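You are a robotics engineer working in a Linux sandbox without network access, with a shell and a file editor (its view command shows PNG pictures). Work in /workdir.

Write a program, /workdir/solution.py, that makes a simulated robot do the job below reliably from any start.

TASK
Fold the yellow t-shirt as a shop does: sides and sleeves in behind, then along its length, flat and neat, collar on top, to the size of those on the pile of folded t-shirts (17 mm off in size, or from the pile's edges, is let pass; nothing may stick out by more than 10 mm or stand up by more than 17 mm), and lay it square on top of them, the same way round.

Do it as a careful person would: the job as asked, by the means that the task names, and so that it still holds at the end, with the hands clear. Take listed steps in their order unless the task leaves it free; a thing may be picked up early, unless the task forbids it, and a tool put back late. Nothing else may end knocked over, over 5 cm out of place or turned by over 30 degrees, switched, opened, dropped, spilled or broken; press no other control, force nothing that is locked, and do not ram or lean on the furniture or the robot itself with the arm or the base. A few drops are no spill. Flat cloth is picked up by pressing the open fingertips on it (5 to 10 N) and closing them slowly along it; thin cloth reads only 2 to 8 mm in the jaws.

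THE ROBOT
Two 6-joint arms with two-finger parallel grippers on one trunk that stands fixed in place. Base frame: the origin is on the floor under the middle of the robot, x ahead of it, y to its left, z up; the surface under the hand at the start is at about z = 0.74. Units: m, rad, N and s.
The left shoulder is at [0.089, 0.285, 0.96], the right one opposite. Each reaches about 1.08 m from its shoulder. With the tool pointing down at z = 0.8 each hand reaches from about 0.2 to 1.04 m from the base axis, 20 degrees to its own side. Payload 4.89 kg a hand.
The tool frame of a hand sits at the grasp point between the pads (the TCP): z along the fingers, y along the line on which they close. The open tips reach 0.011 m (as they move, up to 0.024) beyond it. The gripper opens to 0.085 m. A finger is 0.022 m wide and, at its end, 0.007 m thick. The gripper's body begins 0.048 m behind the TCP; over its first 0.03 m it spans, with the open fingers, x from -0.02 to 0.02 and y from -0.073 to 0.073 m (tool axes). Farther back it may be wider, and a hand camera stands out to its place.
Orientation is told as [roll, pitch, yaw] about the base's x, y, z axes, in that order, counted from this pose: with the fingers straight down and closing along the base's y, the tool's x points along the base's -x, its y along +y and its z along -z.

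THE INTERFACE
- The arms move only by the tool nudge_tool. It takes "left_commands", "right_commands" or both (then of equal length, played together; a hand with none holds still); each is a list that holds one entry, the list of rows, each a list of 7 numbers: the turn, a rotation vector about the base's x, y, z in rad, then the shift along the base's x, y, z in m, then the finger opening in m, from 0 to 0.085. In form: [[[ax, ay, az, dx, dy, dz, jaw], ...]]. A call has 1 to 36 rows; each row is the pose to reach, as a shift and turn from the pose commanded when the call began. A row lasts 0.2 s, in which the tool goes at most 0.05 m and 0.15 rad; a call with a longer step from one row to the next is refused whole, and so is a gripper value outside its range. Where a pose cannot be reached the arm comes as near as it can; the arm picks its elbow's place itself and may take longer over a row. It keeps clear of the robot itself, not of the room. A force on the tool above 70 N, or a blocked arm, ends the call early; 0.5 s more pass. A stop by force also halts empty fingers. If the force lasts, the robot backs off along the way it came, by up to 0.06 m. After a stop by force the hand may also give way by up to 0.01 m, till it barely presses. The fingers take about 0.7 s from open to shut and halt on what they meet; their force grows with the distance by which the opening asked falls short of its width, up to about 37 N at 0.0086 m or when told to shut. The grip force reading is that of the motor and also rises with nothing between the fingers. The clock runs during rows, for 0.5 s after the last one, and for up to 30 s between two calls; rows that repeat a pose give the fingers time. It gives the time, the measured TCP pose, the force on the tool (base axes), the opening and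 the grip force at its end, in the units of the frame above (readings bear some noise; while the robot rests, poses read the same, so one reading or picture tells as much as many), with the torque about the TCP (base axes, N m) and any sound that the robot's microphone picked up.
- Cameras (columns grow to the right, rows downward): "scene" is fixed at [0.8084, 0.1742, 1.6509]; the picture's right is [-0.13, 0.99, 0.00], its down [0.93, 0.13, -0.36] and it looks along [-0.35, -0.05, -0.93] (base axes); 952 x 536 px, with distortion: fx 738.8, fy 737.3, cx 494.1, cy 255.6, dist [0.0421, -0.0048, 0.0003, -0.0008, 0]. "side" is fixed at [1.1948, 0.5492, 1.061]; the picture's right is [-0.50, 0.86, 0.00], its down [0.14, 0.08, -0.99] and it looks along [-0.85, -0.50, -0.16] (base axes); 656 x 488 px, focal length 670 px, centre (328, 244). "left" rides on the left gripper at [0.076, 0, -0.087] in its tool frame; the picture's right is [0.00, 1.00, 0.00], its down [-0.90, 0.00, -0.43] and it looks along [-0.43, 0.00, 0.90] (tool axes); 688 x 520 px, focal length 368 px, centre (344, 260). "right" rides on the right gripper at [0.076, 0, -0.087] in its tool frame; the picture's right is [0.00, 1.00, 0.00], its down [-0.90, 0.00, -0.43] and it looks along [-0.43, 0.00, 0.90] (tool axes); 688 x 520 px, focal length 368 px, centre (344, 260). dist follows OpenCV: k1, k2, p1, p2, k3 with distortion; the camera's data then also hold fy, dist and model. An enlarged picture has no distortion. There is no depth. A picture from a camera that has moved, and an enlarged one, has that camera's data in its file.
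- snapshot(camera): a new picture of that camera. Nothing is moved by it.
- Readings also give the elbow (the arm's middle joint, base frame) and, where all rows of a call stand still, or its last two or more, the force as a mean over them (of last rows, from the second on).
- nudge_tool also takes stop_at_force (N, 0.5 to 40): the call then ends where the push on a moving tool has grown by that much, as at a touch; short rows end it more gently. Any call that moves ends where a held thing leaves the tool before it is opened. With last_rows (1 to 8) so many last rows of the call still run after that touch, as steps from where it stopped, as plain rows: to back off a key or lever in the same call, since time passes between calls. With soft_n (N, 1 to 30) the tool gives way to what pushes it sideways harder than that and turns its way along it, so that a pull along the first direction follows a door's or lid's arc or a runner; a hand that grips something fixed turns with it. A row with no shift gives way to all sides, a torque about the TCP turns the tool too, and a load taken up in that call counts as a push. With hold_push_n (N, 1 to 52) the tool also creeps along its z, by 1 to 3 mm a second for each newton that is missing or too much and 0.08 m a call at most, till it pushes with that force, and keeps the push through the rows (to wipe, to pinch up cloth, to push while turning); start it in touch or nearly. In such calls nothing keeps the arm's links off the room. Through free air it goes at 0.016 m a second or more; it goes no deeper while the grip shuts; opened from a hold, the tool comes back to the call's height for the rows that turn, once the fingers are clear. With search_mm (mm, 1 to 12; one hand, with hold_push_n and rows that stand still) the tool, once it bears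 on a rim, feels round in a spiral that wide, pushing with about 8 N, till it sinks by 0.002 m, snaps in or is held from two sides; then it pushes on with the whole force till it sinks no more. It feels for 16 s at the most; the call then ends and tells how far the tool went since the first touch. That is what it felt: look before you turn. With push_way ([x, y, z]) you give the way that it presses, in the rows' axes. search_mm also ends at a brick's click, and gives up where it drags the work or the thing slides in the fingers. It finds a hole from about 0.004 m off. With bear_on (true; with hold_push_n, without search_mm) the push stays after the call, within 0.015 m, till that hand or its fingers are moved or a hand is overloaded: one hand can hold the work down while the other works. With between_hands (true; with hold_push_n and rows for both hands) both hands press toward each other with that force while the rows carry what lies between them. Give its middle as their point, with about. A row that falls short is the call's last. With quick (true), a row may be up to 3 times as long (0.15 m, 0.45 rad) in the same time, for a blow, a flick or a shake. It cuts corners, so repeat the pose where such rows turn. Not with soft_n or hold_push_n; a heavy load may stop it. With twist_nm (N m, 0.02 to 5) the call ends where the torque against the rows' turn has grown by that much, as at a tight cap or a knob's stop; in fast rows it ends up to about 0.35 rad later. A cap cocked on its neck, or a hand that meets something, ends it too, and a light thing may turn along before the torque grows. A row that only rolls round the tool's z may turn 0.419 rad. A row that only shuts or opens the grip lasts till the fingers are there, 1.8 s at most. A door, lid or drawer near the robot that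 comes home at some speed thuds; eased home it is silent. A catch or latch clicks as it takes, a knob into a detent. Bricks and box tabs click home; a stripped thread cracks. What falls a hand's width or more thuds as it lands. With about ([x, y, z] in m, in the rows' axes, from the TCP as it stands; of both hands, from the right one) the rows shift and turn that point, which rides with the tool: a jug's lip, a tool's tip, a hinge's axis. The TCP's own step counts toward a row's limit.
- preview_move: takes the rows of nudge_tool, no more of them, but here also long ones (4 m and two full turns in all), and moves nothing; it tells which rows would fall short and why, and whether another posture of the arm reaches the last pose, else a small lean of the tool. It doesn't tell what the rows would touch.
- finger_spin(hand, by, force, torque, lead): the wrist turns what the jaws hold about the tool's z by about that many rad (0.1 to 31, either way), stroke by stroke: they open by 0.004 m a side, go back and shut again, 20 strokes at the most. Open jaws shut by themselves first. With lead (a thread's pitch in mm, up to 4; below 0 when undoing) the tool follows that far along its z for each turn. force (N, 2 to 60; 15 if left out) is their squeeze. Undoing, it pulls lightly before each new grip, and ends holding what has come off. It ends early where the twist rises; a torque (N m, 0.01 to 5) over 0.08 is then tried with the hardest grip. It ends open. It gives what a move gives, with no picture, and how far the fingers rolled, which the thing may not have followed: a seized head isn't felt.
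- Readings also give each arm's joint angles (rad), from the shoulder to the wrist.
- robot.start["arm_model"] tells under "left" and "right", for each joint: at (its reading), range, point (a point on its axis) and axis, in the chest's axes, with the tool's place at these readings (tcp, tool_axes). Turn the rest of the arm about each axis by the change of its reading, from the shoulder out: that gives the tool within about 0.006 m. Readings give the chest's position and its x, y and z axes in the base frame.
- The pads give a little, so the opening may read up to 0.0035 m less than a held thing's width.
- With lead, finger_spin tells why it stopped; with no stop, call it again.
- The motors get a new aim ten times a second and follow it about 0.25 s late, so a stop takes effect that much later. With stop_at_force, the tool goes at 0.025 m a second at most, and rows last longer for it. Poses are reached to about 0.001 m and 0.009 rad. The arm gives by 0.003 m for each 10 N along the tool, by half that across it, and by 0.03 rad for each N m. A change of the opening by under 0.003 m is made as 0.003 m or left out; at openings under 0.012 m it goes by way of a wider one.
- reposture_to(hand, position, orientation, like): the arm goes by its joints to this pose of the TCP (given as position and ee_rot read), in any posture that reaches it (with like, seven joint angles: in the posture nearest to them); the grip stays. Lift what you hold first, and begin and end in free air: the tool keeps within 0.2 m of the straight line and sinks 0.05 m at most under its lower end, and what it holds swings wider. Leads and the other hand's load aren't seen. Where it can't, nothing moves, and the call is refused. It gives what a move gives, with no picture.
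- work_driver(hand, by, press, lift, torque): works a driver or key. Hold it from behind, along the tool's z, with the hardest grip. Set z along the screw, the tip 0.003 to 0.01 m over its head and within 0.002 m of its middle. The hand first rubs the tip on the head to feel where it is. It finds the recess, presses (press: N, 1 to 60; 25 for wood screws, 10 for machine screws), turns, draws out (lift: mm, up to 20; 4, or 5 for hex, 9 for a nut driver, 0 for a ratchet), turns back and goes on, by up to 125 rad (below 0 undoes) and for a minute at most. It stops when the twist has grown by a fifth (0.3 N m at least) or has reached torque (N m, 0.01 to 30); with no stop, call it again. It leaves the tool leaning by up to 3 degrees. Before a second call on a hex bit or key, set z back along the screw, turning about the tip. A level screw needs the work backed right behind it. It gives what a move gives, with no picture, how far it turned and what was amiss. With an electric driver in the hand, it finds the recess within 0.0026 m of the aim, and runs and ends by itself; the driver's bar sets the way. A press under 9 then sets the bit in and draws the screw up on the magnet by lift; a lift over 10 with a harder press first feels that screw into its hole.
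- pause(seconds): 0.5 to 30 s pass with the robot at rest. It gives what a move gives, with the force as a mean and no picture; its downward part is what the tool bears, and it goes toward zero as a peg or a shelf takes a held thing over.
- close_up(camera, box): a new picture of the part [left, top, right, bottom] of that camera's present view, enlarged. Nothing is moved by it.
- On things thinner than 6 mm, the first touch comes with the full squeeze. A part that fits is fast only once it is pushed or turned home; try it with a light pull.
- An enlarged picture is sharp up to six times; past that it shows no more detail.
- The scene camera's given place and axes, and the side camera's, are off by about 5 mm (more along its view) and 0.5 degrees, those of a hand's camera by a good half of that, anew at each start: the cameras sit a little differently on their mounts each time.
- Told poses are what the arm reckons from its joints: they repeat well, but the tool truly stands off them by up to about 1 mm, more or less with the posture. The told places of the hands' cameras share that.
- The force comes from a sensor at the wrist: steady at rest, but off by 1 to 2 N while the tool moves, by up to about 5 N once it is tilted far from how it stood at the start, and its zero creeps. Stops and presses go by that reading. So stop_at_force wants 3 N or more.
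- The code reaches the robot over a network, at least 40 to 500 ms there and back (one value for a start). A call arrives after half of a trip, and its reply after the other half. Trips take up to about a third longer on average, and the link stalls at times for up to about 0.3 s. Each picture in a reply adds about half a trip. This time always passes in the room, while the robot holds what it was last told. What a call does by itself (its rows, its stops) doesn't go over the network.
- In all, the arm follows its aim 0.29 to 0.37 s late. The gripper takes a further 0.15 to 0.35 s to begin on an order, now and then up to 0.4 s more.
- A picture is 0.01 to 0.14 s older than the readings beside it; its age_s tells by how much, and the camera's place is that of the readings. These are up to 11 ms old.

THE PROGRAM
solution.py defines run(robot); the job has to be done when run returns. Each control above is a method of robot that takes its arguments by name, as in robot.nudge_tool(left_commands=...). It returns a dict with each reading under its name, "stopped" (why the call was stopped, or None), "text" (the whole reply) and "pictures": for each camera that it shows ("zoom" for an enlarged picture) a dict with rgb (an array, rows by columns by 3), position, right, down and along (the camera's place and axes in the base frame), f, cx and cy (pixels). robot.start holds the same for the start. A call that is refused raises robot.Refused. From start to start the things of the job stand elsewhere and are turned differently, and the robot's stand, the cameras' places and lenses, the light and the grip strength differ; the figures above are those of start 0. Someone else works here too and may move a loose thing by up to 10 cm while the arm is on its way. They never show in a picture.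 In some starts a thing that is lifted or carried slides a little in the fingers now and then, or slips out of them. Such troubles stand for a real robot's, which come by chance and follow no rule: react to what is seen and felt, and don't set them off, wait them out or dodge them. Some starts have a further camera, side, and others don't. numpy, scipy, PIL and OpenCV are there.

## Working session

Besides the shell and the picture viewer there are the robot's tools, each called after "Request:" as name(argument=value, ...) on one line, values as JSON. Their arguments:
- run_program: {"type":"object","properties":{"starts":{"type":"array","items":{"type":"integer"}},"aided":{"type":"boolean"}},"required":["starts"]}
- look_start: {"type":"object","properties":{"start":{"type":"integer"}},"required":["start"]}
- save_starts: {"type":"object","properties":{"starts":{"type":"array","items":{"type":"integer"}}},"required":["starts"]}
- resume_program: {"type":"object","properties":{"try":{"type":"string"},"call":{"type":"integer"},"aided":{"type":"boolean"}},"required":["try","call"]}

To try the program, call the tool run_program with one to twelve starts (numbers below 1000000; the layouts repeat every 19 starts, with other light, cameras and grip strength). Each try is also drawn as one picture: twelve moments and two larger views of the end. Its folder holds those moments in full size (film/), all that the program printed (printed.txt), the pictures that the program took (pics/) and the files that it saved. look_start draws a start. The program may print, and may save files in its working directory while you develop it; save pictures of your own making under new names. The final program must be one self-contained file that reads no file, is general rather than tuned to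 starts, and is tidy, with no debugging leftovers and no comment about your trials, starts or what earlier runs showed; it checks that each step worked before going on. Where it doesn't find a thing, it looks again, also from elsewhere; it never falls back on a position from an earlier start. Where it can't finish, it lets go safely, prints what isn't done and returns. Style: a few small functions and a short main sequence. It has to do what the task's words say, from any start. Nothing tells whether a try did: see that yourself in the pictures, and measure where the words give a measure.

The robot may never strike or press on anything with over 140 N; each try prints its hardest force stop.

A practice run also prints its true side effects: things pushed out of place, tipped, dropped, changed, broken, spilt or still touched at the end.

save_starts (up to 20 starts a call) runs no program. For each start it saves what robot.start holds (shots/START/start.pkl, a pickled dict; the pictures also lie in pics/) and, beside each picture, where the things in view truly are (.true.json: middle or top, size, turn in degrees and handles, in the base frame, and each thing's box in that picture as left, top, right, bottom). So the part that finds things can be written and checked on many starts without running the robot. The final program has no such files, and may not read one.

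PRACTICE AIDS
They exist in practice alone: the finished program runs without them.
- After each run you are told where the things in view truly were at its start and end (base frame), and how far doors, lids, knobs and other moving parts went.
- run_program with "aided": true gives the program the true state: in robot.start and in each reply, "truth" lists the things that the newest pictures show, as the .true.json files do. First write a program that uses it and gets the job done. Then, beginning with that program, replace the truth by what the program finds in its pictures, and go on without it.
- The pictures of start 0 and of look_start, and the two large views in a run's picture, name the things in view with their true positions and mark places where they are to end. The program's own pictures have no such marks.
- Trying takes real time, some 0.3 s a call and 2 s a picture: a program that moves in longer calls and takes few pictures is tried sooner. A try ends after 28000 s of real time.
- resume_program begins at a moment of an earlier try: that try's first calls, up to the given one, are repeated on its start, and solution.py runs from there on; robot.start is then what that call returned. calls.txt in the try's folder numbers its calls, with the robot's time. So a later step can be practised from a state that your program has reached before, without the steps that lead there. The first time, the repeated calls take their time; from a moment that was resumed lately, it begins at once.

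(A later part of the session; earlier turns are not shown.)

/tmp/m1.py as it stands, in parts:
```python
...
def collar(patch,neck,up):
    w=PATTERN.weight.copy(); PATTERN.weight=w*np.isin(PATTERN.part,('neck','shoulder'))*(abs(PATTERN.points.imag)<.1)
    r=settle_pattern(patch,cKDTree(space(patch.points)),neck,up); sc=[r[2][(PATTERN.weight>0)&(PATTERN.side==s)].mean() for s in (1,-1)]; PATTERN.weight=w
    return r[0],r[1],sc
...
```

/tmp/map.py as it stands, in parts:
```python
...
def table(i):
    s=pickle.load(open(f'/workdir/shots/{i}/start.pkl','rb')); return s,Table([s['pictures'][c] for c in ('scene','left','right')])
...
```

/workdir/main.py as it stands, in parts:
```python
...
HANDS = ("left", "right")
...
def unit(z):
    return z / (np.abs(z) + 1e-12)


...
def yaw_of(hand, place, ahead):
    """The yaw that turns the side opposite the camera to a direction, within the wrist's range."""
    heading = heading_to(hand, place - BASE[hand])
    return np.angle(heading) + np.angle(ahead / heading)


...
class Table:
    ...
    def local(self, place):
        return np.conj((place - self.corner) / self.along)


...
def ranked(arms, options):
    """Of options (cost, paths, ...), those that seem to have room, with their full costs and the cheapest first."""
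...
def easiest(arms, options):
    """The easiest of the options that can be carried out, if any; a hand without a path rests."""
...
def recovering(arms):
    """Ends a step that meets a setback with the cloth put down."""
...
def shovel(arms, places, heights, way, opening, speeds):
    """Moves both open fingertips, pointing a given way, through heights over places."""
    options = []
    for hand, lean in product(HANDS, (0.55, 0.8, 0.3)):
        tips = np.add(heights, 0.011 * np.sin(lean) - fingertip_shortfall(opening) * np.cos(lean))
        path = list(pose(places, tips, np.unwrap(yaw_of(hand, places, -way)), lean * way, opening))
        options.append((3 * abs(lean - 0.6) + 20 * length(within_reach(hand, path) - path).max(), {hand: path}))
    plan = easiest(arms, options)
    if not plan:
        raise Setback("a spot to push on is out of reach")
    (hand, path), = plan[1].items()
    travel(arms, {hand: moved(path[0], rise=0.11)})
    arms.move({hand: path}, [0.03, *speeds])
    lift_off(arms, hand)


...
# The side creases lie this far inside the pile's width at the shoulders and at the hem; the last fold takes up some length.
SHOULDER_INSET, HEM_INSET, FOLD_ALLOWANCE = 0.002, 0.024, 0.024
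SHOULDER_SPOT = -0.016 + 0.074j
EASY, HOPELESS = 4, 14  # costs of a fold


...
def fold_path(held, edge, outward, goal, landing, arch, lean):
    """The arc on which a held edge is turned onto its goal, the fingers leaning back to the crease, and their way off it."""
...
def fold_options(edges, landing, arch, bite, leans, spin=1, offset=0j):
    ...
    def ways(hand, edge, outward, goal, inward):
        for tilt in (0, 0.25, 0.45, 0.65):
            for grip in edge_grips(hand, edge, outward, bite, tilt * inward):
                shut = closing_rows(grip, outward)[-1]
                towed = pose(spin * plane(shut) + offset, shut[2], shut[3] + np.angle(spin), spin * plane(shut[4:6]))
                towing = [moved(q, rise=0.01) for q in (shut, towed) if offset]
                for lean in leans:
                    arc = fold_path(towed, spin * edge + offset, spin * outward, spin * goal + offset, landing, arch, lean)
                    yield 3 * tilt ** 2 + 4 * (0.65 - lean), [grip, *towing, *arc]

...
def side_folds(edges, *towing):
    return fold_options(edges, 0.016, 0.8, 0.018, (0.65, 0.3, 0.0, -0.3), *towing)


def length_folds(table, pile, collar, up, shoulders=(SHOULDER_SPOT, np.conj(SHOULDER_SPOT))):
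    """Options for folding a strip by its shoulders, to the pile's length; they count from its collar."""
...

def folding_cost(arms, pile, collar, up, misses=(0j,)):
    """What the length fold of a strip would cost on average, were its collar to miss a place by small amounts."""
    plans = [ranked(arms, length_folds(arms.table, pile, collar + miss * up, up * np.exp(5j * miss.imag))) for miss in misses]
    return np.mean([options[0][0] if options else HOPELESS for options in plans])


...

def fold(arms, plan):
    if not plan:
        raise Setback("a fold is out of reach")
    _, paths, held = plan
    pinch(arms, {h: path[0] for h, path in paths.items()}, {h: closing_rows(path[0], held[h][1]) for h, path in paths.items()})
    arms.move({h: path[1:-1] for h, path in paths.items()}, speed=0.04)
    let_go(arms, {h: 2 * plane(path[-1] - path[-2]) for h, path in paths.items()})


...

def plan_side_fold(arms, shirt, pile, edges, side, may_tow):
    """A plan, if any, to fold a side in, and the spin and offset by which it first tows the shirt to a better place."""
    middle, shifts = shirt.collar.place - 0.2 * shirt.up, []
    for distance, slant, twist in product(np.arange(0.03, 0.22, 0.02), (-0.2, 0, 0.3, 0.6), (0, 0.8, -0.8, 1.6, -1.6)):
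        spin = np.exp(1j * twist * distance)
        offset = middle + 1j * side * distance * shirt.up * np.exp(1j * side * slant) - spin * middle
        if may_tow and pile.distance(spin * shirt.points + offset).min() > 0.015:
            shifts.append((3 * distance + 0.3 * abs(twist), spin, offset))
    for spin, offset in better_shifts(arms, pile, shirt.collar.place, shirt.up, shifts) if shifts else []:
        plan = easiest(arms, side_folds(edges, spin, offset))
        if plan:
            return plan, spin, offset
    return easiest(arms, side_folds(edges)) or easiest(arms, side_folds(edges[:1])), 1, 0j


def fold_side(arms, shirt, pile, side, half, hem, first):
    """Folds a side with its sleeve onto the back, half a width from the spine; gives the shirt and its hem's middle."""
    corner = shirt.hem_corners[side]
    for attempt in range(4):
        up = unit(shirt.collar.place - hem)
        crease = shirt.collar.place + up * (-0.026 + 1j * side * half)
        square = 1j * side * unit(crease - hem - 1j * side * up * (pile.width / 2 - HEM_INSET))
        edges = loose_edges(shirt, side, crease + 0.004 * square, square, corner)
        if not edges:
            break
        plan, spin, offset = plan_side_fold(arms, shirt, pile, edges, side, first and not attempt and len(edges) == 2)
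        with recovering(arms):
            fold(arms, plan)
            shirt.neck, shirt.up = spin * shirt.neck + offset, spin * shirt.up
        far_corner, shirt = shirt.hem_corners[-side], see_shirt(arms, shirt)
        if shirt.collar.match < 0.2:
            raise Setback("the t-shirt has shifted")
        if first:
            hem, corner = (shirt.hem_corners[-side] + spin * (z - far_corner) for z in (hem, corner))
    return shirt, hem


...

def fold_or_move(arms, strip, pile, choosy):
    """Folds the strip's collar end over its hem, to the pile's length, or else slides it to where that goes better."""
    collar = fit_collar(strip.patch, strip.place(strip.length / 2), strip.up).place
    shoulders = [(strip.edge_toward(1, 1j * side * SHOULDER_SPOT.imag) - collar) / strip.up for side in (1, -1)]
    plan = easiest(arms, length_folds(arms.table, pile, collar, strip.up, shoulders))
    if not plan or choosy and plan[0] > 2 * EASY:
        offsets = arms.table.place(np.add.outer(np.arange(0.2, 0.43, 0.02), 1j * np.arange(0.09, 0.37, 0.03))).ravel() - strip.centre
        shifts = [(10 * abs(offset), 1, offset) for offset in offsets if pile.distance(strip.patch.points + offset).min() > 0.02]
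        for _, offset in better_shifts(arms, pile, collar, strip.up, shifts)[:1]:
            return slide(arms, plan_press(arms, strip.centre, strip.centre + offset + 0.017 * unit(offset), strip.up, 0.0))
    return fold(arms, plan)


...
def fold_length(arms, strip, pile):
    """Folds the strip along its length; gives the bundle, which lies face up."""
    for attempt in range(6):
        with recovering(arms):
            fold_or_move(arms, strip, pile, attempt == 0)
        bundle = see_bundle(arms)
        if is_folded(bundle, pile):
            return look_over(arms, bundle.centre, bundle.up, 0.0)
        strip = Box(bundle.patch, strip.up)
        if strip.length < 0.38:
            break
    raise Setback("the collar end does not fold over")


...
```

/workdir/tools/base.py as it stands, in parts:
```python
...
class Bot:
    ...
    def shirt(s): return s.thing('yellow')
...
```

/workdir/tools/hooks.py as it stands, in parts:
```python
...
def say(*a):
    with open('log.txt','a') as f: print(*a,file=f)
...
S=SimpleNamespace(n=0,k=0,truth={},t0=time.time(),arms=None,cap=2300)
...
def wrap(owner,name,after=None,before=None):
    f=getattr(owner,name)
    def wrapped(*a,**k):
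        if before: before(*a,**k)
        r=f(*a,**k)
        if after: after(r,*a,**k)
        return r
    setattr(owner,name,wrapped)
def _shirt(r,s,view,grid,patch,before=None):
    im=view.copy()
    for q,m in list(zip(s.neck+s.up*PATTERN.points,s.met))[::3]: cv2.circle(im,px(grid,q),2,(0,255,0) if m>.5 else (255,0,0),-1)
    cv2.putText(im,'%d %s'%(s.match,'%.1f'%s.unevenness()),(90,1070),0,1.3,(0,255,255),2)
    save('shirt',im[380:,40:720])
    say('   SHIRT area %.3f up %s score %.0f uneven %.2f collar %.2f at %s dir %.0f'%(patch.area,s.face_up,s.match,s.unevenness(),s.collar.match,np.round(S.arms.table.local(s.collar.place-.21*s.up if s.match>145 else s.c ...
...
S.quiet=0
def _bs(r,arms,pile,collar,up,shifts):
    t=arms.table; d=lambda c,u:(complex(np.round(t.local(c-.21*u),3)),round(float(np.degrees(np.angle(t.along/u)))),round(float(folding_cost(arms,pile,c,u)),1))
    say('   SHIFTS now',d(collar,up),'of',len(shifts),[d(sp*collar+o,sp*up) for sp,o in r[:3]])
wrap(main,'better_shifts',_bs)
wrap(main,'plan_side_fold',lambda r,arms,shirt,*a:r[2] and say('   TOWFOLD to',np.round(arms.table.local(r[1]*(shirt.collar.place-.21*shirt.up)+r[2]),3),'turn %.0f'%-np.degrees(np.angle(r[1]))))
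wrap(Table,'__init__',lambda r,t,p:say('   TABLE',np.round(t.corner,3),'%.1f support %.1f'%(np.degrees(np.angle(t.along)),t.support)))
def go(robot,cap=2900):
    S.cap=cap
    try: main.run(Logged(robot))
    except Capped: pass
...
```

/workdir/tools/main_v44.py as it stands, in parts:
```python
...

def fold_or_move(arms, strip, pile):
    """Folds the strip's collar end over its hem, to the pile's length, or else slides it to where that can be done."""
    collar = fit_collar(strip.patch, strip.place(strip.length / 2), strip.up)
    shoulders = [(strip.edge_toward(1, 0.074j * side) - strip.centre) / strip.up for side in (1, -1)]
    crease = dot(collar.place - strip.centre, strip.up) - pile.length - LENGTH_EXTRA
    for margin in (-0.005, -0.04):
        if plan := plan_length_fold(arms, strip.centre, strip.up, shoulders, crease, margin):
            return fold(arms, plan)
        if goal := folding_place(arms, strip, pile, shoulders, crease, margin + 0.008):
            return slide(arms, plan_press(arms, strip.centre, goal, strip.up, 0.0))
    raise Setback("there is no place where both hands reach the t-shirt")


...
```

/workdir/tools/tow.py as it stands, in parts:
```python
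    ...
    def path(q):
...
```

View /workdir/viz/a.jpg

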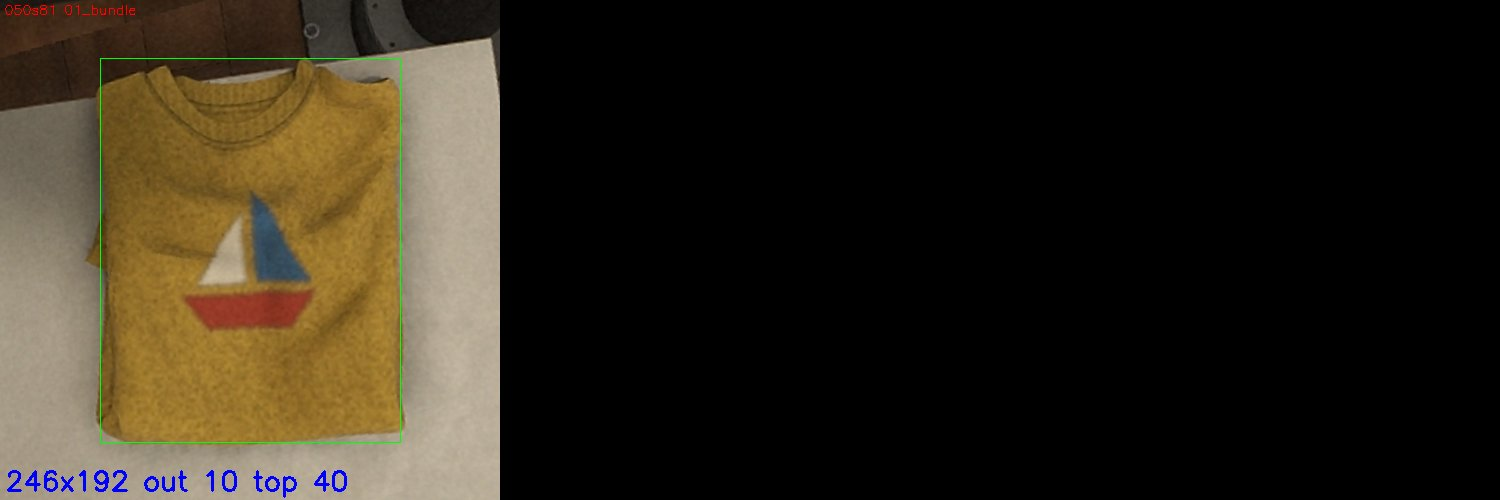

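```bash
cd /workdir; cat > /tmp/trav.py <<'E'
import sys,re,numpy as np
for run in sys.argv[1:]:
    L=open(f'runs/{run}/log.txt').read().split('\n')
    i=[k for k,l in enumerate(L) if re.search(r'fold<(fold_or_move|test)',l) and not 'pinch<' in l and not 'let_go<' in l and 'preview' not in l]
    if not i: continue
    i=i[0]
    def K(r):
        for k in r:
            if L[k].startswith('      K'):
                a=re.match(r'\s+K (.*) n (.*) top',L[k]); P=np.array(eval(a[1])+[eval(a[2])]); return P[:,0]+1j*P[:,1]
    a,b=K(range(i,0,-1)),K(range(i,len(L))); up=a[4]-(a[0]+a[1])/2; up/=abs(up)
    hand=lambda l:np.mean([complex(*eval(m)[:2]) for m in re.findall(r'\| . (\[[^\]]*\])',l)])
    pl=[l for l in L[i-4:i] if 'pinch<fold' in l and 'travel' not in l]
    f=[l for l in L[:i] if 'FOLD cost' in l or 'leans' in l][-1]; box=[l for l in L[i:] if 'BOX bundle' in l]
    print(run,'moves',np.round(1000*((b-a)/up).real).astype(int),'tcp travel %.0f'%(1000*((hand(L[i])-hand(pl[-1]))/up).real),f.strip()[:50],box and box[0][14:28])
E
python3 /tmp/trav.py 044_start1 044_start10 044_start12 044_start2 044_start7 045_start57 045_start60 045_start61 048_start62 048_start63 048_start64 048_start75 049_start82 049_start83 049_start85 049_start94 050_start81; grep -A4 "fold<test" runs/050_start81/log.txt | grep "^\[" | cut -c1-180 | tail -8
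```

```text
[15 t=219.1 w=989] pinch<fold<test | l [0.7324, -0.3312, 0.7657] F[-1.2, 2.0, 5.5] j0.0449 | r [0.7233, -0.4842, 0.7643] F[-1.0, 0.6, 6.7] j0.0455 
[16 t=222.4 w=1048] pinch<fold<test | l [0.7096, -0.3351, 0.7686] F[-0.3, 0.1, 6.4] j0.004 | r [0.7014, -0.4824, 0.7681] F[0.4, 0.9, 8.3] j0.0053 
[17 t=226.2 w=1127] fold<test | l [0.2853, -0.2949, 0.7885] F[-0.7, 1.5, -0.4] j0.004 | r [0.2855, -0.4436, 0.787] F[0.0, 1.2, 0.2] j0.0048 
[18 t=228.1 w=1160] let_go<fold<test | l [0.2856, -0.2951, 0.7899] F[-1.0, 1.5, -0.4] j0.02 | r [0.286, -0.444, 0.7909] F[-0.3, 0.7, 0.2] j0.02 
[19 t=229.6 w=1176] let_go<fold<test | l [0.2684, -0.2937, 0.838] F[-0.6, 1.5, -0.9] j0.02 | r [0.2683, -0.4419, 0.8387] F[-0.1, 0.9, -0.2] j0.02 
[20 w=1179] preview 3.7s can_follow<free_way<travel every row is
[21 t=236.6 w=1187] travel<survey<see_yellow | l [0.4071, 0.6573, 1.0843] F[-0.2, -0.3, 0.4] j0.02 | r [0.4539, -0.4868, 1.163] F[0.0, 1.3, 0.0] j0.0851 
[22] snapshot {'camera': 'right'} survey<see_yellow<see_bundleTraceback (most recent call last):
  File "/tmp/trav.py", line 14, in <module>
    f=[l for l in L[:i] if 'FOLD cost' in l or 'leans' in l][-1]; box=[l for l in L[i:] if 'BOX bundle' in l]
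      ~~~~~~~~~~~~~~~~~~~~~~~~~~~~~~~~~~~~~~~~~~~~~~~~~~~~~~^^^^
IndexError: list index out of range
```

```bash
cd /workdir; sed -i "s/f=\[l for l in L\[:i\] if 'FOLD cost' in l or 'leans' in l\]\[-1\]/f=(['']+[l for l in L[:i] if 'FOLD cost' in l or 'leans' in l])[-1]/" /tmp/trav.py; python3 /tmp/trav.py 044_start1 044_start10 044_start12 044_start2 044_start7 045_start57 045_start60 045_start61 048_start62 048_start63 048_start64 048_start75 049_start82 049_start83 049_start85 049_start94 050_start81; uptime; ps aux --sort=-%cpu | head -4 | cut -c1-150
```

```text
044_start1 moves [ -13  -12 -285 -189 -443] tcp travel -408  0.217 x 0.188 
044_start10 moves [ -14  -14 -281 -275 -435] tcp travel -418  0.222 x 0.184 
044_start12 moves [ -28  -26 -272 -219 -444] tcp travel -421  0.217 x 0.192 
044_start2 moves [ -12  -16 -283 -260 -441] tcp travel -415  0.220 x 0.186 
044_start7 moves [ -52  -52 -327 -303 -500] tcp travel -400  0.235 x 0.188 
045_start57 moves [ -16  -12 -282 -248 -443] tcp travel -419 FOLD cost 0.4 {'l': 0.6, 'r': 0.66} 0.222 x 0.187 
045_start60 moves [  -9   -8 -262 -263 -428] tcp travel -416 FOLD cost 0.2 {'l': 0.6, 'r': 0.6} 0.214 x 0.183 
045_start61 moves [ -23  -26 -289 -273 -452] tcp travel -408 FOLD cost 2.1 {'l': 0.6, 'r': 0.6} 0.222 x 0.179 
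048_start62 moves [ -27  -15 -276 -245 -453] tcp travel -402 FOLD cost 6.1 {'l': 0.14, 'r': 0.0} 0.213 x 0.192 
048_start63 moves [ -19  -14 -297 -253 -451] tcp travel -407 FOLD cost 0.6 {'l': 0.6, 'r': 0.6} 0.220 x 0.192 
048_start64 moves [ -19  -28 -304 -292 -467] tcp travel -403 FOLD cost 3.0 {'l': 0.6, 'r': 0.0} 0.225 x 0.191 
048_start75 moves [ -36  -38 -337 -225 -458] tcp travel -402 FOLD cost 6.4 {'l': 0.2, 'r': 0.0} 0.218 x 0.203 
049_start82 moves [ -19  -29 -323 -186 -455] tcp travel -415 FOLD cost 2.2 {'l': 0.4, 'r': 0.4} 0.219 x 0.192 
049_start83 moves [ -32  -34 -307 -285 -454] tcp travel -417 FOLD cost 5.9 {'l': 0.2, 'r': 0.0} 0.217 x 0.189 
049_start85 moves [ -37  -45 -263 -209 -455] tcp travel -406 FOLD cost 5.4 {'l': 0.15, 'r': 0.0} 0.220 x 0.197 
049_start94 moves [ -20  -15 -230 -219 -437] tcp travel -402 FOLD cost 5.4 {'l': 0.4, 'r': 0.0} 0.214 x 0.190 
050_start81 moves [ -36  -30 -387 -307 -512] tcp travel -422 leans {'left': array([-1.41,  0.2 , -0.66]), 'righ 0.246 x 0.192 
 18:04:24 up 16:30,  0 users,  load average: 0.10, 0.07, 0.09
USER       PID %CPU %MEM    VSZ   RSS TTY      STAT START   TIME COMMAND
root         1  0.3  0.3  67188 15088 ?        S<Ll 01:34   3:33 /process_api --firecracker-init --addr 0.0.0.0:2024 --max-ws-buffer-size 32768 --bloc
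root      4877  0.3  0.0      0     0 ?        I    05:15   2:32 [kdamond.0]
```

```bash
cd /workdir; python3 - <<'E'
s=open('main.py').read()
def rep(a,b):
    global s
    assert s.count(a)==1,(s.count(a),a)
    s=s.replace(a,b)
rep('''                    arc = fold_path(towed, spin * edge + offset, spin * outward, spin * goal + offset, landing, arch, lean)
''','''                    swept = 3 * bite * max(0.0, -lean) * outward  # fingers that lean ahead sweep the edge on as they leave
                    arc = fold_path(towed, spin * edge + offset, spin * outward, spin * (goal + swept) + offset, landing, arch, lean)
''')
rep("0.002, 0.024, 0.024","0.002, 0.024, 0.023")
rep("EASY, HOPELESS = 4, 14","EASY, HOPELESS = 6.5, 16")
a=s.index("def folding_cost("); b=s.index("def fold(arms, plan)")
s=s[:a]+'''def folding_cost(arms, pile, collar, up, misses=0.01 * np.array([0, 1, -1, 1j, -1j])):
    """What the length fold of a strip would cost on average, were its collar to miss a place by small amounts."""
    plans = [ranked(arms, length_folds(arms.table, pile, collar + miss * up, up * np.exp(5j * miss.imag))) for miss in misses]
    return np.mean([options[0][0] if options else HOPELESS for options in plans])


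def better_shifts(arms, pile, collar, up, shifts, limit):
    """Of shifts (cost, spin, offset) of the shirt, those that bring the cost of its length fold under a limit, the best first."""
    def cost(shift, *misses):
        return shift[0] + folding_cost(arms, pile, shift[1] * collar + shift[2], shift[1] * up, *misses)

    rated = [(cost(shift), *shift[1:]) for shift in sorted(shifts, key=lambda shift: cost(shift, [0j]))[:14]]
    return [shift[1:] for shift in sorted(rated, key=lambda shift: shift[0]) if shift[0] < limit]


'''+s[b:]
a=s.index("def plan_side_fold("); b=s.index("def fold_side(")
s=s[:a]+'''def tows(arms, shirt, pile, side):
    """Spins and offsets by which a tow toward one side would bring the shirt to where its length is easier to fold."""
    staying = folding_cost(arms, pile, shirt.collar.place, shirt.up)
    if staying <= EASY:
        return []
    middle, shifts = shirt.collar.place - 0.2 * shirt.up, []
    for distance, slant, twist in product(np.arange(0.03, 0.22, 0.02), (-0.2, 0, 0.3, 0.6), (0, 0.8, -0.8, 1.6, -1.6)):
        spin = np.exp(1j * twist * distance)
        offset = middle + 1j * side * distance * shirt.up * np.exp(1j * side * slant) - spin * middle
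        if pile.distance(spin * shirt.points + offset).min() > 0.015:
            shifts.append((3 * distance + 0.3 * abs(twist), spin, offset))
    return [(spin, offset + TOW_SLIP * unit(spin * middle + offset - middle))
            for spin, offset in better_shifts(arms, pile, shirt.collar.place, shirt.up, shifts, staying - 1.5)]


def plan_side_fold(arms, edges, towings):
    """A plan, if any, to fold a side in, and the spin and offset by which it first tows the shirt."""
    for spin, offset in towings:
        plan = easiest(arms, side_folds(edges, spin, offset))
        if plan:
            return plan, spin, offset
    return easiest(arms, side_folds(edges)) or easiest(arms, side_folds(edges[:1])), 1, 0j


'''+s[b:]
rep("plan_side_fold(arms, shirt, pile, edges, side, first and not attempt and len(edges) == 2)","plan_side_fold(arms, edges, tows(arms, shirt, pile, side) if first and not attempt and len(edges) == 2 else [])")
rep("SHOULDER_SPOT = -0.016 + 0.074j\n","SHOULDER_SPOT = -0.016 + 0.074j\nTOW_SLIP = 0.012  # a towed shirt stays this far behind the hands\n")
rep("def fold_or_move(arms, strip, pile, choosy):","def fold_or_move(arms, strip, pile):")
rep("or else slides it to where that goes better.","or else slides it to where that can be done.")
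rep("    if not plan or choosy and plan[0] > 2 * EASY:\n","    if not plan:\n")
rep("for offset in offsets if pile.distance(strip.patch.points + offset).min() > 0.02]","for offset in offsets[np.abs(offsets) > 0.015] if pile.distance(strip.patch.points + offset).min() > 0.02]")
rep("better_shifts(arms, pile, collar, strip.up, shifts)[:1]","better_shifts(arms, pile, collar, strip.up, shifts, HOPELESS)[:1]")
rep("offset + 0.017 * unit(offset)","offset + 0.008 * unit(offset)")
rep('''    for attempt in range(6):
        with recovering(arms):
            fold_or_move(arms, strip, pile, attempt == 0)''','''    for _ in range(6):
        with recovering(arms):
            fold_or_move(arms, strip, pile)''')
rep('''    for hand, lean in product(HANDS, (0.55, 0.8, 0.3)):''','''    for hand, lean, ahead in product(HANDS, (0.55, 0.8, 0.3), (-way, way)):''')
rep("np.unwrap(yaw_of(hand, places, -way))","np.unwrap(yaw_of(hand, places, ahead))")
rep("options.append((3 * abs(lean - 0.6) + 20 *","options.append((3 * abs(lean - 0.6) + 2 * (ahead == way) + 20 *")
open('main.py','w').write(s)
h=open('tools/hooks.py').read()
h=h.replace("def _bs(r,arms,pile,collar,up,shifts):","def _bs(r,arms,pile,collar,up,shifts,limit):")
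h=h.replace("wrap(main,'plan_side_fold',lambda r,arms,shirt,*a:r[2] and say('   TOWFOLD to',np.round(arms.table.local(r[1]*(shirt.collar.place-.21*shirt.up)+r[2]),3),","wrap(main,'plan_side_fold',lambda r,arms,*a:r[2] and say('   TOWFOLD to',np.round(arms.table.local(r[1]*(S.shirt.collar.place-.21*S.shirt.up)+r[2]),3),")
h=h.replace("    im=view.copy()\n","    im=view.copy(); S.shirt=s\n").replace("cap=2900","cap=2400")
open('tools/hooks.py','w').write(h)
E
cat > solution.py <<'E'
import sys; sys.path.insert(0,'/workdir/tools')
from hooks import *
def run(robot): go(robot)
E
(timeout 500 python3 tools/mock3.py 5 > /tmp/m5.txt 2>&1 &  timeout 500 python3 tools/mock3.py 18 > /tmp/m18.txt 2>&1; wait); for f in /tmp/m5.txt /tmp/m18.txt; do grep -v "PILE\|BOX\|PINCH" $f | cut -c1-170 | head -24; done
```

```text
===== 5 clock 216.3 cpu 53
  1    TABLE (0.226-0.206j) 0.0 support 10.9
  1    SHIRT area 0.036 up False score 99 uneven 13.77 collar 0.59 at (0.413+0.25j) dir 85
  1    SHIRT area 0.036 up False score 98 uneven 13.77 collar 0.55 at (0.413+0.25j) dir 74
  1    PLAN cost 1.16 end (0.46+0.27j) forward 5 grips {'left': ((0.446+0.151j), [-0.3, 0.36, -0.16]), 'right': ((0.307+0.334j), [-0.95, 0.03, 0.05])}
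  1    SHIRT area 0.111 up True score 330 uneven 5.86 collar 1.00 at (0.386+0.256j) dir 148
  1    PLAN cost 14.63 end (0.46+0.29j) forward 10 grips {'left': ((0.178+0.186j), [-1.54, 0.05, 0.0]), 'right': ((0.36+0.474j), [-0.48, 0.02, 0.04])}
  1    SHIRT area 0.140 up False score 404 uneven 0.51 collar 0.96 at (0.337+0.269j) dir 10
  1    SHIFTS now ((0.337+0.269j), 10, 16.0) of 120 [((0.321+0.14j), 10, 5.0), ((0.318+0.12j), 10, 5.1), ((0.323+0.16j), 10, 5.6)]
  1    TOWFOLD to (0.319+0.128j) turn -0
  1    FOLD cost 3.3 {'r': 0.25, 'l': 0.56}
  1    SHIRT area 0.105 up False score 269 uneven 3.48 collar 0.96 at (0.319+0.128j) dir 10
  1    FOLD cost 0.0 {'r': 0.27}
  1    SHIRT area 0.080 up False score 168 uneven 6.07 collar 0.96 at (0.319+0.128j) dir 10
  1    FOLD cost 0.2 {'r': 0.6}
  1    SHIRT area 0.070 up False score 139 uneven 6.99 collar 0.89 at (0.32+0.128j) dir 10
  1    FOLD cost 6.0 {'l': 0.22, 'r': -0.4}
  1    RELIEF peak 0 at (103+47j) med 0 true 73
  1    DEPOT [0.69 +0.185j 0.477+0.413j] 0.31
  1    SLIDE [0.18+0.1j  0.56+0.45j] 1.28 4 {'right': 'lean 0.00'}
  1    TOW from (311-2j) turn 0.1
  1    RELIEF peak -41 at (105+49j) med -41 true 32
  1    RESULT off (0.8+1.6j) turn 0.3 misfit 8 square True up 0 []
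  1    STACKED []
===== 18 clock 234.7 cpu 53
  1    TABLE (0.286-0.25j) 0.0 support 12.0
  1    SHIRT area 0.034 up False score 98 uneven 13.77 collar 0.56 at (0.422+0.171j) dir 66
  1    SHIRT area 0.034 up False score 96 uneven 13.77 collar 0.56 at (0.422+0.171j) dir 67
  1    PLAN cost 2.87 end (0.4+0.25j) forward 15 grips {'left': ((0.443+0.071j), [-0.24, 0.42, -0.16]), 'right': ((0.333+0.267j), [-0.78, 0.02, 0.05])}
  1    SHIRT area 0.111 up True score 330 uneven 6.08 collar 1.00 at (0.329+0.224j) dir 158
  1    PLAN cost 13.87 end (0.42+0.27j) forward 5 grips {'left': ((0.138+0.117j), [-1.71, 0.05, -0.01]), 'right': ((0.267+0.432j), [-0.65, 0.03, 0.04])}
  1    SHIRT area 0.141 up False score 403 uneven 0.48 collar 0.93 at (0.296+0.259j) dir 5
  1    SHIFTS now ((0.296+0.259j), 5, 16.0) of 157 [((0.264+0.112j), 5, 5.7), ((0.269+0.132j), 5, 6.0), ((0.26+0.093j), 5, 6.3)]
  1    TOWFOLD to (0.262+0.1j) turn -0
  1    FOLD cost 3.9 {'r': 0.25, 'l': 0.45}
  1    SHIRT area 0.106 up False score 273 uneven 3.36 collar 0.96 at (0.262+0.101j) dir 5
  1    FOLD cost 0.0 {'r': 0.25}
  1    SHIRT area 0.081 up False score 172 uneven 5.91 collar 0.96 at (0.262+0.101j) dir 5
  1    FOLD cost 0.0 {'r': 0.6}
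  1    SHIRT area 0.071 up False score 141 uneven 6.88 collar 0.92 at (0.263+0.1j) dir 5
  1    FOLD cost 6.4 {'l': 0.35, 'r': -0.4}
  1    RELIEF peak 0 at (103-47j) med 0 true 73
  1    DEPOT [0.635+0.282j 0.368+0.524j] 0.27
  1    SLIDE [0.12+0.09j 0.37+0.51j] 1.67 4 {'right': 'lean 0.00'}
  1    SLIDE [0.37+0.51j 0.64+0.54j] 0.0 4 {'right': 'lean 0.15'}
  1    TOW from (267-5j) turn 0.0
  1    RELIEF peak -41 at (106+51j) med -41 true 32
  1    RESULT off (3.1+4.2j) turn 0.0 misfit 10 square True up 0 []
```

Request:
run_program(starts=[100,103,104,113,97,106,108,109,110,111,112,95], aided=true)

```text
start 100: the program ran to its end; ended at 355 s after 166 calls; force stops 0; side effects: boat tee is still touched; picture: runs/051_start100/film.png
truly, at the start (base frame, m): yellow t-shirt middle [0.642, -0.463, 0.766], its own corners (two of the hem, then the upper outer ends) [[0.634, -0.479, 0.741], [0.695, -0.452, 0.741], [0.733, -0.434, 0.745], [0.562, -0.521, 0.741]], the middle of its top edge [0.757, -0.474, 0.741], 24% lying open
truly, at the end (base frame, m): yellow t-shirt middle [0.676, -0.46, 0.754], its own corners (two of the hem, then the upper outer ends) [[0.667, -0.629, 0.759], [0.551, -0.439, 0.744], [0.608, -0.358, 0.741], [0.736, -0.443, 0.745]], the middle of its top edge [0.586, -0.507, 0.745], 34% lying open; folded blue t-shirt middle [0.92, -0.391, 0.771], turned 153.0 degrees; folded green t-shirt middle [0.924, -0.4, 0.75], turned 151.0 degrees; cotton reel middle [1.144, -0.355, 0.758], turned 0.0 degrees; plastic bobbin middle [1.147, -0.285, 0.746], turned 0.0 degrees

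start 103: the program ran to its end; ended at 351 s after 164 calls; force stops 0; side effects: boat tee is still touched; picture: runs/051_start103/film.png
truly, at the start (base frame, m): yellow t-shirt middle [0.655, -0.515, 0.766], its own corners (two of the hem, then the upper outer ends) [[0.657, -0.534, 0.741], [0.695, -0.479, 0.741], [0.719, -0.444, 0.745], [0.616, -0.606, 0.741]], the middle of its top edge [0.76, -0.467, 0.741], 24% lying open
truly, at the end (base frame, m): yellow t-shirt middle [0.976, -0.498, 0.797], its own corners (two of the hem, then the upper outer ends) [[0.978, -0.572, 0.791], [0.957, -0.523, 0.792], [0.956, -0.566, 0.795], [1.012, -0.467, 0.797]], the middle of its top edge [0.95, -0.603, 0.783], 27% lying open; folded blue t-shirt middle [0.971, -0.524, 0.771], turned 167.0 degrees; folded green t-shirt middle [0.97, -0.534, 0.75], turned 164.0 degrees; needle case middle [1.205, -0.49, 0.768], turned 0.0 degrees; plastic bobbin middle [1.197, -0.335, 0.746], turned 0.0 degrees; brass thimble middle [1.265, -0.48, 0.751], turned 0.0 degrees; felt pincushion middle [1.255, -0.58, 0.758], turned 166.0 degrees

start 104: the program ran to its end; ended at 333 s after 189 calls; force stops 0; side effects: boat tee is still touched; picture: runs/051_start104/film.png
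truly, at the start (base frame, m): yellow t-shirt middle [0.603, -0.528, 0.766], its own corners (two of the hem, then the upper outer ends) [[0.591, -0.543, 0.741], [0.657, -0.53, 0.741], [0.698, -0.522, 0.745], [0.512, -0.566, 0.741]], the middle of its top edge [0.712, -0.567, 0.741], 24% lying open
truly, at the end (base frame, m): yellow t-shirt middle [0.645, -0.439, 0.749], its own corners (two of the hem, then the upper outer ends) [[0.482, -0.307, 0.742], [0.613, -0.275, 0.76], [0.568, -0.396, 0.751], [0.52, -0.604, 0.742]], the middle of its top edge [0.699, -0.618, 0.768], 51% lying open; folded blue t-shirt middle [0.931, -0.453, 0.771], turned -164.0 degrees; folded green t-shirt middle [0.942, -0.462, 0.75], turned -166.0 degrees; plastic bobbin middle [1.147, -0.335, 0.746], turned 0.0 degrees; cotton reel middle [1.144, -0.405, 0.758], turned 0.0 degrees; needle case middle [1.155, -0.49, 0.768], turned 0.0 degrees

start 113: the program ran to its end; ended at 313 s after 142 calls; force stops 0; side effects: boat tee is still touched; picture: runs/051_start113/film.png
truly, at the start (base frame, m): yellow t-shirt middle [0.704, -0.427, 0.766], its own corners (two of the hem, then the upper outer ends) [[0.698, -0.445, 0.741], [0.755, -0.409, 0.741], [0.79, -0.385, 0.745], [0.633, -0.496, 0.741]], the middle of its top edge [0.819, -0.422, 0.741], 24% lying open
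truly, at the end (base frame, m): yellow t-shirt middle [0.577, -0.515, 0.745], its own corners (two of the hem, then the upper outer ends) [[0.553, -0.776, 0.752], [0.585, -0.607, 0.744], [0.719, -0.31, 0.756], [0.324, -0.533, 0.745]], the middle of its top edge [0.501, -0.348, 0.742], 82% lying open; folded blue t-shirt middle [0.912, -0.534, 0.771], turned -180.0 degrees; folded green t-shirt middle [0.916, -0.544, 0.75], turned 178.0 degrees

start 97: the program ran to its end; ended at 366 s after 166 calls; force stops 0; side effects: tee pile was pushed out of place; picture: runs/051_start97/film.png
truly, at the start (base frame, m): yellow t-shirt middle [0.706, 0.119, 0.766], its own corners (two of the hem, then the upper outer ends) [[0.712, 0.101, 0.741], [0.737, 0.163, 0.741], [0.753, 0.202, 0.745], [0.687, 0.022, 0.741]], the middle of its top edge [0.798, 0.189, 0.741], 24% lying open; folded blue t-shirt middle [0.839, 0.322, 0.771], turned -120.0 degrees; folded green t-shirt middle [0.855, 0.324, 0.75], turned -123.0 degrees
truly, at the end (base frame, m): yellow t-shirt middle [0.677, 0.061, 0.795], its own corners (two of the hem, then the upper outer ends) [[0.765, 0.034, 0.79], [0.734, 0.01, 0.791], [0.717, 0.079, 0.811], [0.657, 0.074, 0.786]], the middle of its top edge [0.763, 0.009, 0.786], 27% lying open; folded blue t-shirt middle [0.683, 0.048, 0.771], turned -120.0 degrees; folded green t-shirt middle [0.699, 0.05, 0.75], turned -122.0 degrees

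start 106: the program ran to its end; ended at 286 s after 140 calls; force stops 0; side effects: boat tee is still touched; picture: runs/051_start106/film.png
truly, at the start (base frame, m): yellow t-shirt middle [0.743, -0.036, 0.766], its own corners (two of the hem, then the upper outer ends) [[0.752, -0.053, 0.741], [0.766, 0.013, 0.741], [0.774, 0.054, 0.745], [0.742, -0.135, 0.741]], the middle of its top edge [0.821, 0.049, 0.741], 24% lying open; folded blue t-shirt middle [0.923, 0.245, 0.771], turned -149.0 degrees; folded green t-shirt middle [0.93, 0.238, 0.75], turned -152.0 degrees
truly, at the end (base frame, m): yellow t-shirt middle [0.573, -0.157, 0.753], its own corners (two of the hem, then the upper outer ends) [[0.498, -0.194, 0.752], [0.508, -0.17, 0.745], [0.563, -0.172, 0.763], [0.582, -0.153, 0.763]], the middle of its top edge [0.482, -0.205, 0.744], 25% lying open

start 108: the program ran to its end; ended at 363 s after 199 calls; force stops 0; side effects: none; picture: runs/051_start108/film.png
truly, at the start (base frame, m): yellow t-shirt middle [0.694, 0.068, 0.766], its own corners (two of the hem, then the upper outer ends) [[0.696, 0.049, 0.741], [0.731, 0.107, 0.741], [0.752, 0.143, 0.745], [0.66, -0.025, 0.741]], the middle of its top edge [0.795, 0.123, 0.741], 24% lying open
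truly, at the end (base frame, m): yellow t-shirt middle [0.936, 0.249, 0.794], its own corners (two of the hem, then the upper outer ends) [[0.985, 0.197, 0.797], [0.928, 0.159, 0.793], [0.978, 0.234, 0.803], [0.941, 0.259, 0.787]], the middle of its top edge [0.971, 0.151, 0.786], 29% lying open; folded blue t-shirt middle [0.941, 0.235, 0.771], turned -151.0 degrees; folded green t-shirt middle [0.944, 0.227, 0.75], turned -152.0 degrees; cotton reel middle [1.095, 0.452, 0.758], turned 45.0 degrees; plastic bobbin middle [1.048, 0.503, 0.746], turned 45.0 degrees; needle case middle [1.163, 0.399, 0.768], turned 45.0 degrees; cotton reel middle [1.136, 0.493, 0.758], turned 45.0 degrees

start 109: the program ran to its end; ended at 379 s after 188 calls; force stops 0; side effects: tee pile was pushed out of place; picture: runs/051_start109/film.png
truly, at the start (base frame, m): yellow t-shirt middle [0.572, 0.233, 0.766], its own corners (two of the hem, then the upper outer ends) [[0.582, 0.217, 0.741], [0.589, 0.284, 0.741], [0.592, 0.326, 0.745], [0.582, 0.134, 0.741]], the middle of its top edge [0.64, 0.326, 0.741], 24% lying open
truly, at the end (base frame, m): yellow t-shirt middle [0.721, 0.242, 0.794], its own corners (two of the hem, then the upper outer ends) [[0.778, 0.184, 0.79], [0.754, 0.161, 0.789], [0.769, 0.232, 0.807], [0.718, 0.285, 0.797]], the middle of its top edge [0.78, 0.148, 0.783], 27% lying open; folded blue t-shirt middle [0.729, 0.229, 0.771], turned -148.0 degrees; folded green t-shirt middle [0.735, 0.222, 0.75], turned -151.0 degrees; needle case middle [1.022, 0.541, 0.768], turned 45.0 degrees; cotton reel middle [0.954, 0.593, 0.758], turned 45.0 degrees; plastic bobbin middle [0.907, 0.645, 0.746], turned 45.0 degrees

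start 110: the program ran to its end; ended at 365 s after 215 calls; force stops 0; side effects: none; picture: runs/051_start110/film.png
truly, at the start (base frame, m): yellow t-shirt middle [0.617, 0.132, 0.766], its own corners (two of the hem, then the upper outer ends) [[0.622, 0.114, 0.741], [0.649, 0.176, 0.741], [0.665, 0.214, 0.745], [0.597, 0.035, 0.741]], the middle of its top edge [0.71, 0.2, 0.741], 24% lying open; folded blue t-shirt middle [0.882, 0.325, 0.771], turned -151.0 degrees; folded green t-shirt middle [0.889, 0.318, 0.75], turned -153.0 degrees
truly, at the end (base frame, m): yellow t-shirt middle [0.856, 0.32, 0.793], its own corners (two of the hem, then the upper outer ends) [[0.886, 0.266, 0.79], [0.857, 0.247, 0.791], [0.895, 0.31, 0.805], [0.87, 0.31, 0.793]], the middle of its top edge [0.913, 0.229, 0.783], 29% lying open; folded blue t-shirt middle [0.856, 0.308, 0.771], turned -155.0 degrees; folded green t-shirt middle [0.862, 0.3, 0.75], turned -156.0 degrees; needle case middle [1.093, 0.47, 0.768], turned 45.0 degrees; cotton reel middle [1.025, 0.522, 0.758], turned 45.0 degrees; plastic bobbin middle [0.977, 0.574, 0.746], turned 45.0 degrees; cotton reel middle [1.066, 0.563, 0.758], turned 45.0 degrees; brass thimble middle [1.128, 0.519, 0.751], turned 45.0 degrees; felt pincushion middle [1.192, 0.442, 0.758], turned -149.0 degrees; plastic bobbin middle [1.017, 0.614, 0.746], turned 45.0 degrees; cotton reel middle [1.103, 0.609, 0.758], turned 45.0 degrees; plastic bobbin middle [1.053, 0.657, 0.746], turned 45.0 degrees; button tin middle [1.259, 0.509, 0.754], turned -121.0 degrees; cotton reel middle [1.144, 0.65, 0.758], turned 45.0 degrees

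start 111: the program ran to its end; ended at 356 s after 197 calls; force stops 0; side effects: none; picture: runs/051_start111/film.png
truly, at the start (base frame, m): yellow t-shirt middle [0.718, 0.028, 0.766], its own corners (two of the hem, then the upper outer ends) [[0.719, 0.009, 0.741], [0.758, 0.063, 0.741], [0.782, 0.098, 0.745], [0.677, -0.062, 0.741]], the middle of its top edge [0.823, 0.074, 0.741], 24% lying open; folded blue t-shirt middle [0.931, 0.263, 0.771], turned -120.0 degrees; folded green t-shirt middle [0.946, 0.264, 0.75], turned -122.0 degrees
truly, at the end (base frame, m): yellow t-shirt middle [0.914, 0.27, 0.793], its own corners (two of the hem, then the upper outer ends) [[0.971, 0.247, 0.79], [0.958, 0.222, 0.79], [0.965, 0.277, 0.798], [0.903, 0.337, 0.792]], the middle of its top edge [1.016, 0.212, 0.783], 30% lying open; folded blue t-shirt middle [0.926, 0.256, 0.771], turned -118.0 degrees; folded green t-shirt middle [0.937, 0.254, 0.75], turned -119.0 degrees; cotton reel middle [1.095, 0.452, 0.758], turned 45.0 degrees; needle case middle [1.163, 0.399, 0.768], turned 45.0 degrees; plastic bobbin middle [1.048, 0.503, 0.746], turned 45.0 degrees; cotton reel middle [1.136, 0.493, 0.758], turned 45.0 degrees

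start 112: the program ran to its end; ended at 353 s after 186 calls; force stops 0; side effects: tee pile was pushed out of place; boat tee is still touched; picture: runs/051_start112/film.png
truly, at the start (base frame, m): yellow t-shirt middle [0.706, 0.042, 0.766], its own corners (two of the hem, then the upper outer ends) [[0.715, 0.026, 0.741], [0.728, 0.091, 0.741], [0.736, 0.133, 0.745], [0.706, -0.057, 0.741]], the middle of its top edge [0.783, 0.128, 0.741], 24% lying open
truly, at the end (base frame, m): yellow t-shirt middle [0.861, 0.245, 0.793], its own corners (two of the hem, then the upper outer ends) [[0.918, 0.193, 0.792], [0.852, 0.158, 0.787], [0.912, 0.226, 0.802], [0.892, 0.281, 0.804]], the middle of its top edge [0.911, 0.135, 0.783], 28% lying open; folded blue t-shirt middle [0.862, 0.227, 0.771], turned -155.0 degrees; folded green t-shirt middle [0.871, 0.223, 0.75], turned -158.0 degrees; plastic bobbin middle [1.048, 0.503, 0.746], turned 45.0 degrees; cotton reel middle [1.095, 0.452, 0.758], turned 45.0 degrees; needle case middle [1.163, 0.399, 0.768], turned 45.0 degrees; plastic bobbin middle [1.088, 0.543, 0.746], turned 45.0 degrees; cotton reel middle [1.136, 0.493, 0.758], turned 45.0 degrees

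start 95: the program ran to its end; ended at 369 s after 195 calls; force stops 0; side effects: tee pile was pushed out of place; boat tee is still touched; picture: runs/051_start95/film.png
truly, at the start (base frame, m): yellow t-shirt middle [0.686, 0.063, 0.766], its own corners (two of the hem, then the upper outer ends) [[0.696, 0.046, 0.741], [0.706, 0.113, 0.741], [0.712, 0.154, 0.745], [0.691, -0.036, 0.741]], the middle of its top edge [0.759, 0.152, 0.741], 24% lying open; folded blue t-shirt middle [0.931, 0.26, 0.771], turned -137.0 degrees; folded green t-shirt middle [0.939, 0.254, 0.75], turned -140.0 degrees
truly, at the end (base frame, m): yellow t-shirt middle [0.749, 0.115, 0.792], its own corners (two of the hem, then the upper outer ends) [[0.809, 0.084, 0.789], [0.764, 0.059, 0.79], [0.805, 0.1, 0.797], [0.745, 0.169, 0.788]], the middle of its top edge [0.831, 0.027, 0.783], 30% lying open; folded blue t-shirt middle [0.76, 0.1, 0.771], turned -137.0 degrees; folded green t-shirt middle [0.768, 0.093, 0.75], turned -139.0 degrees
```

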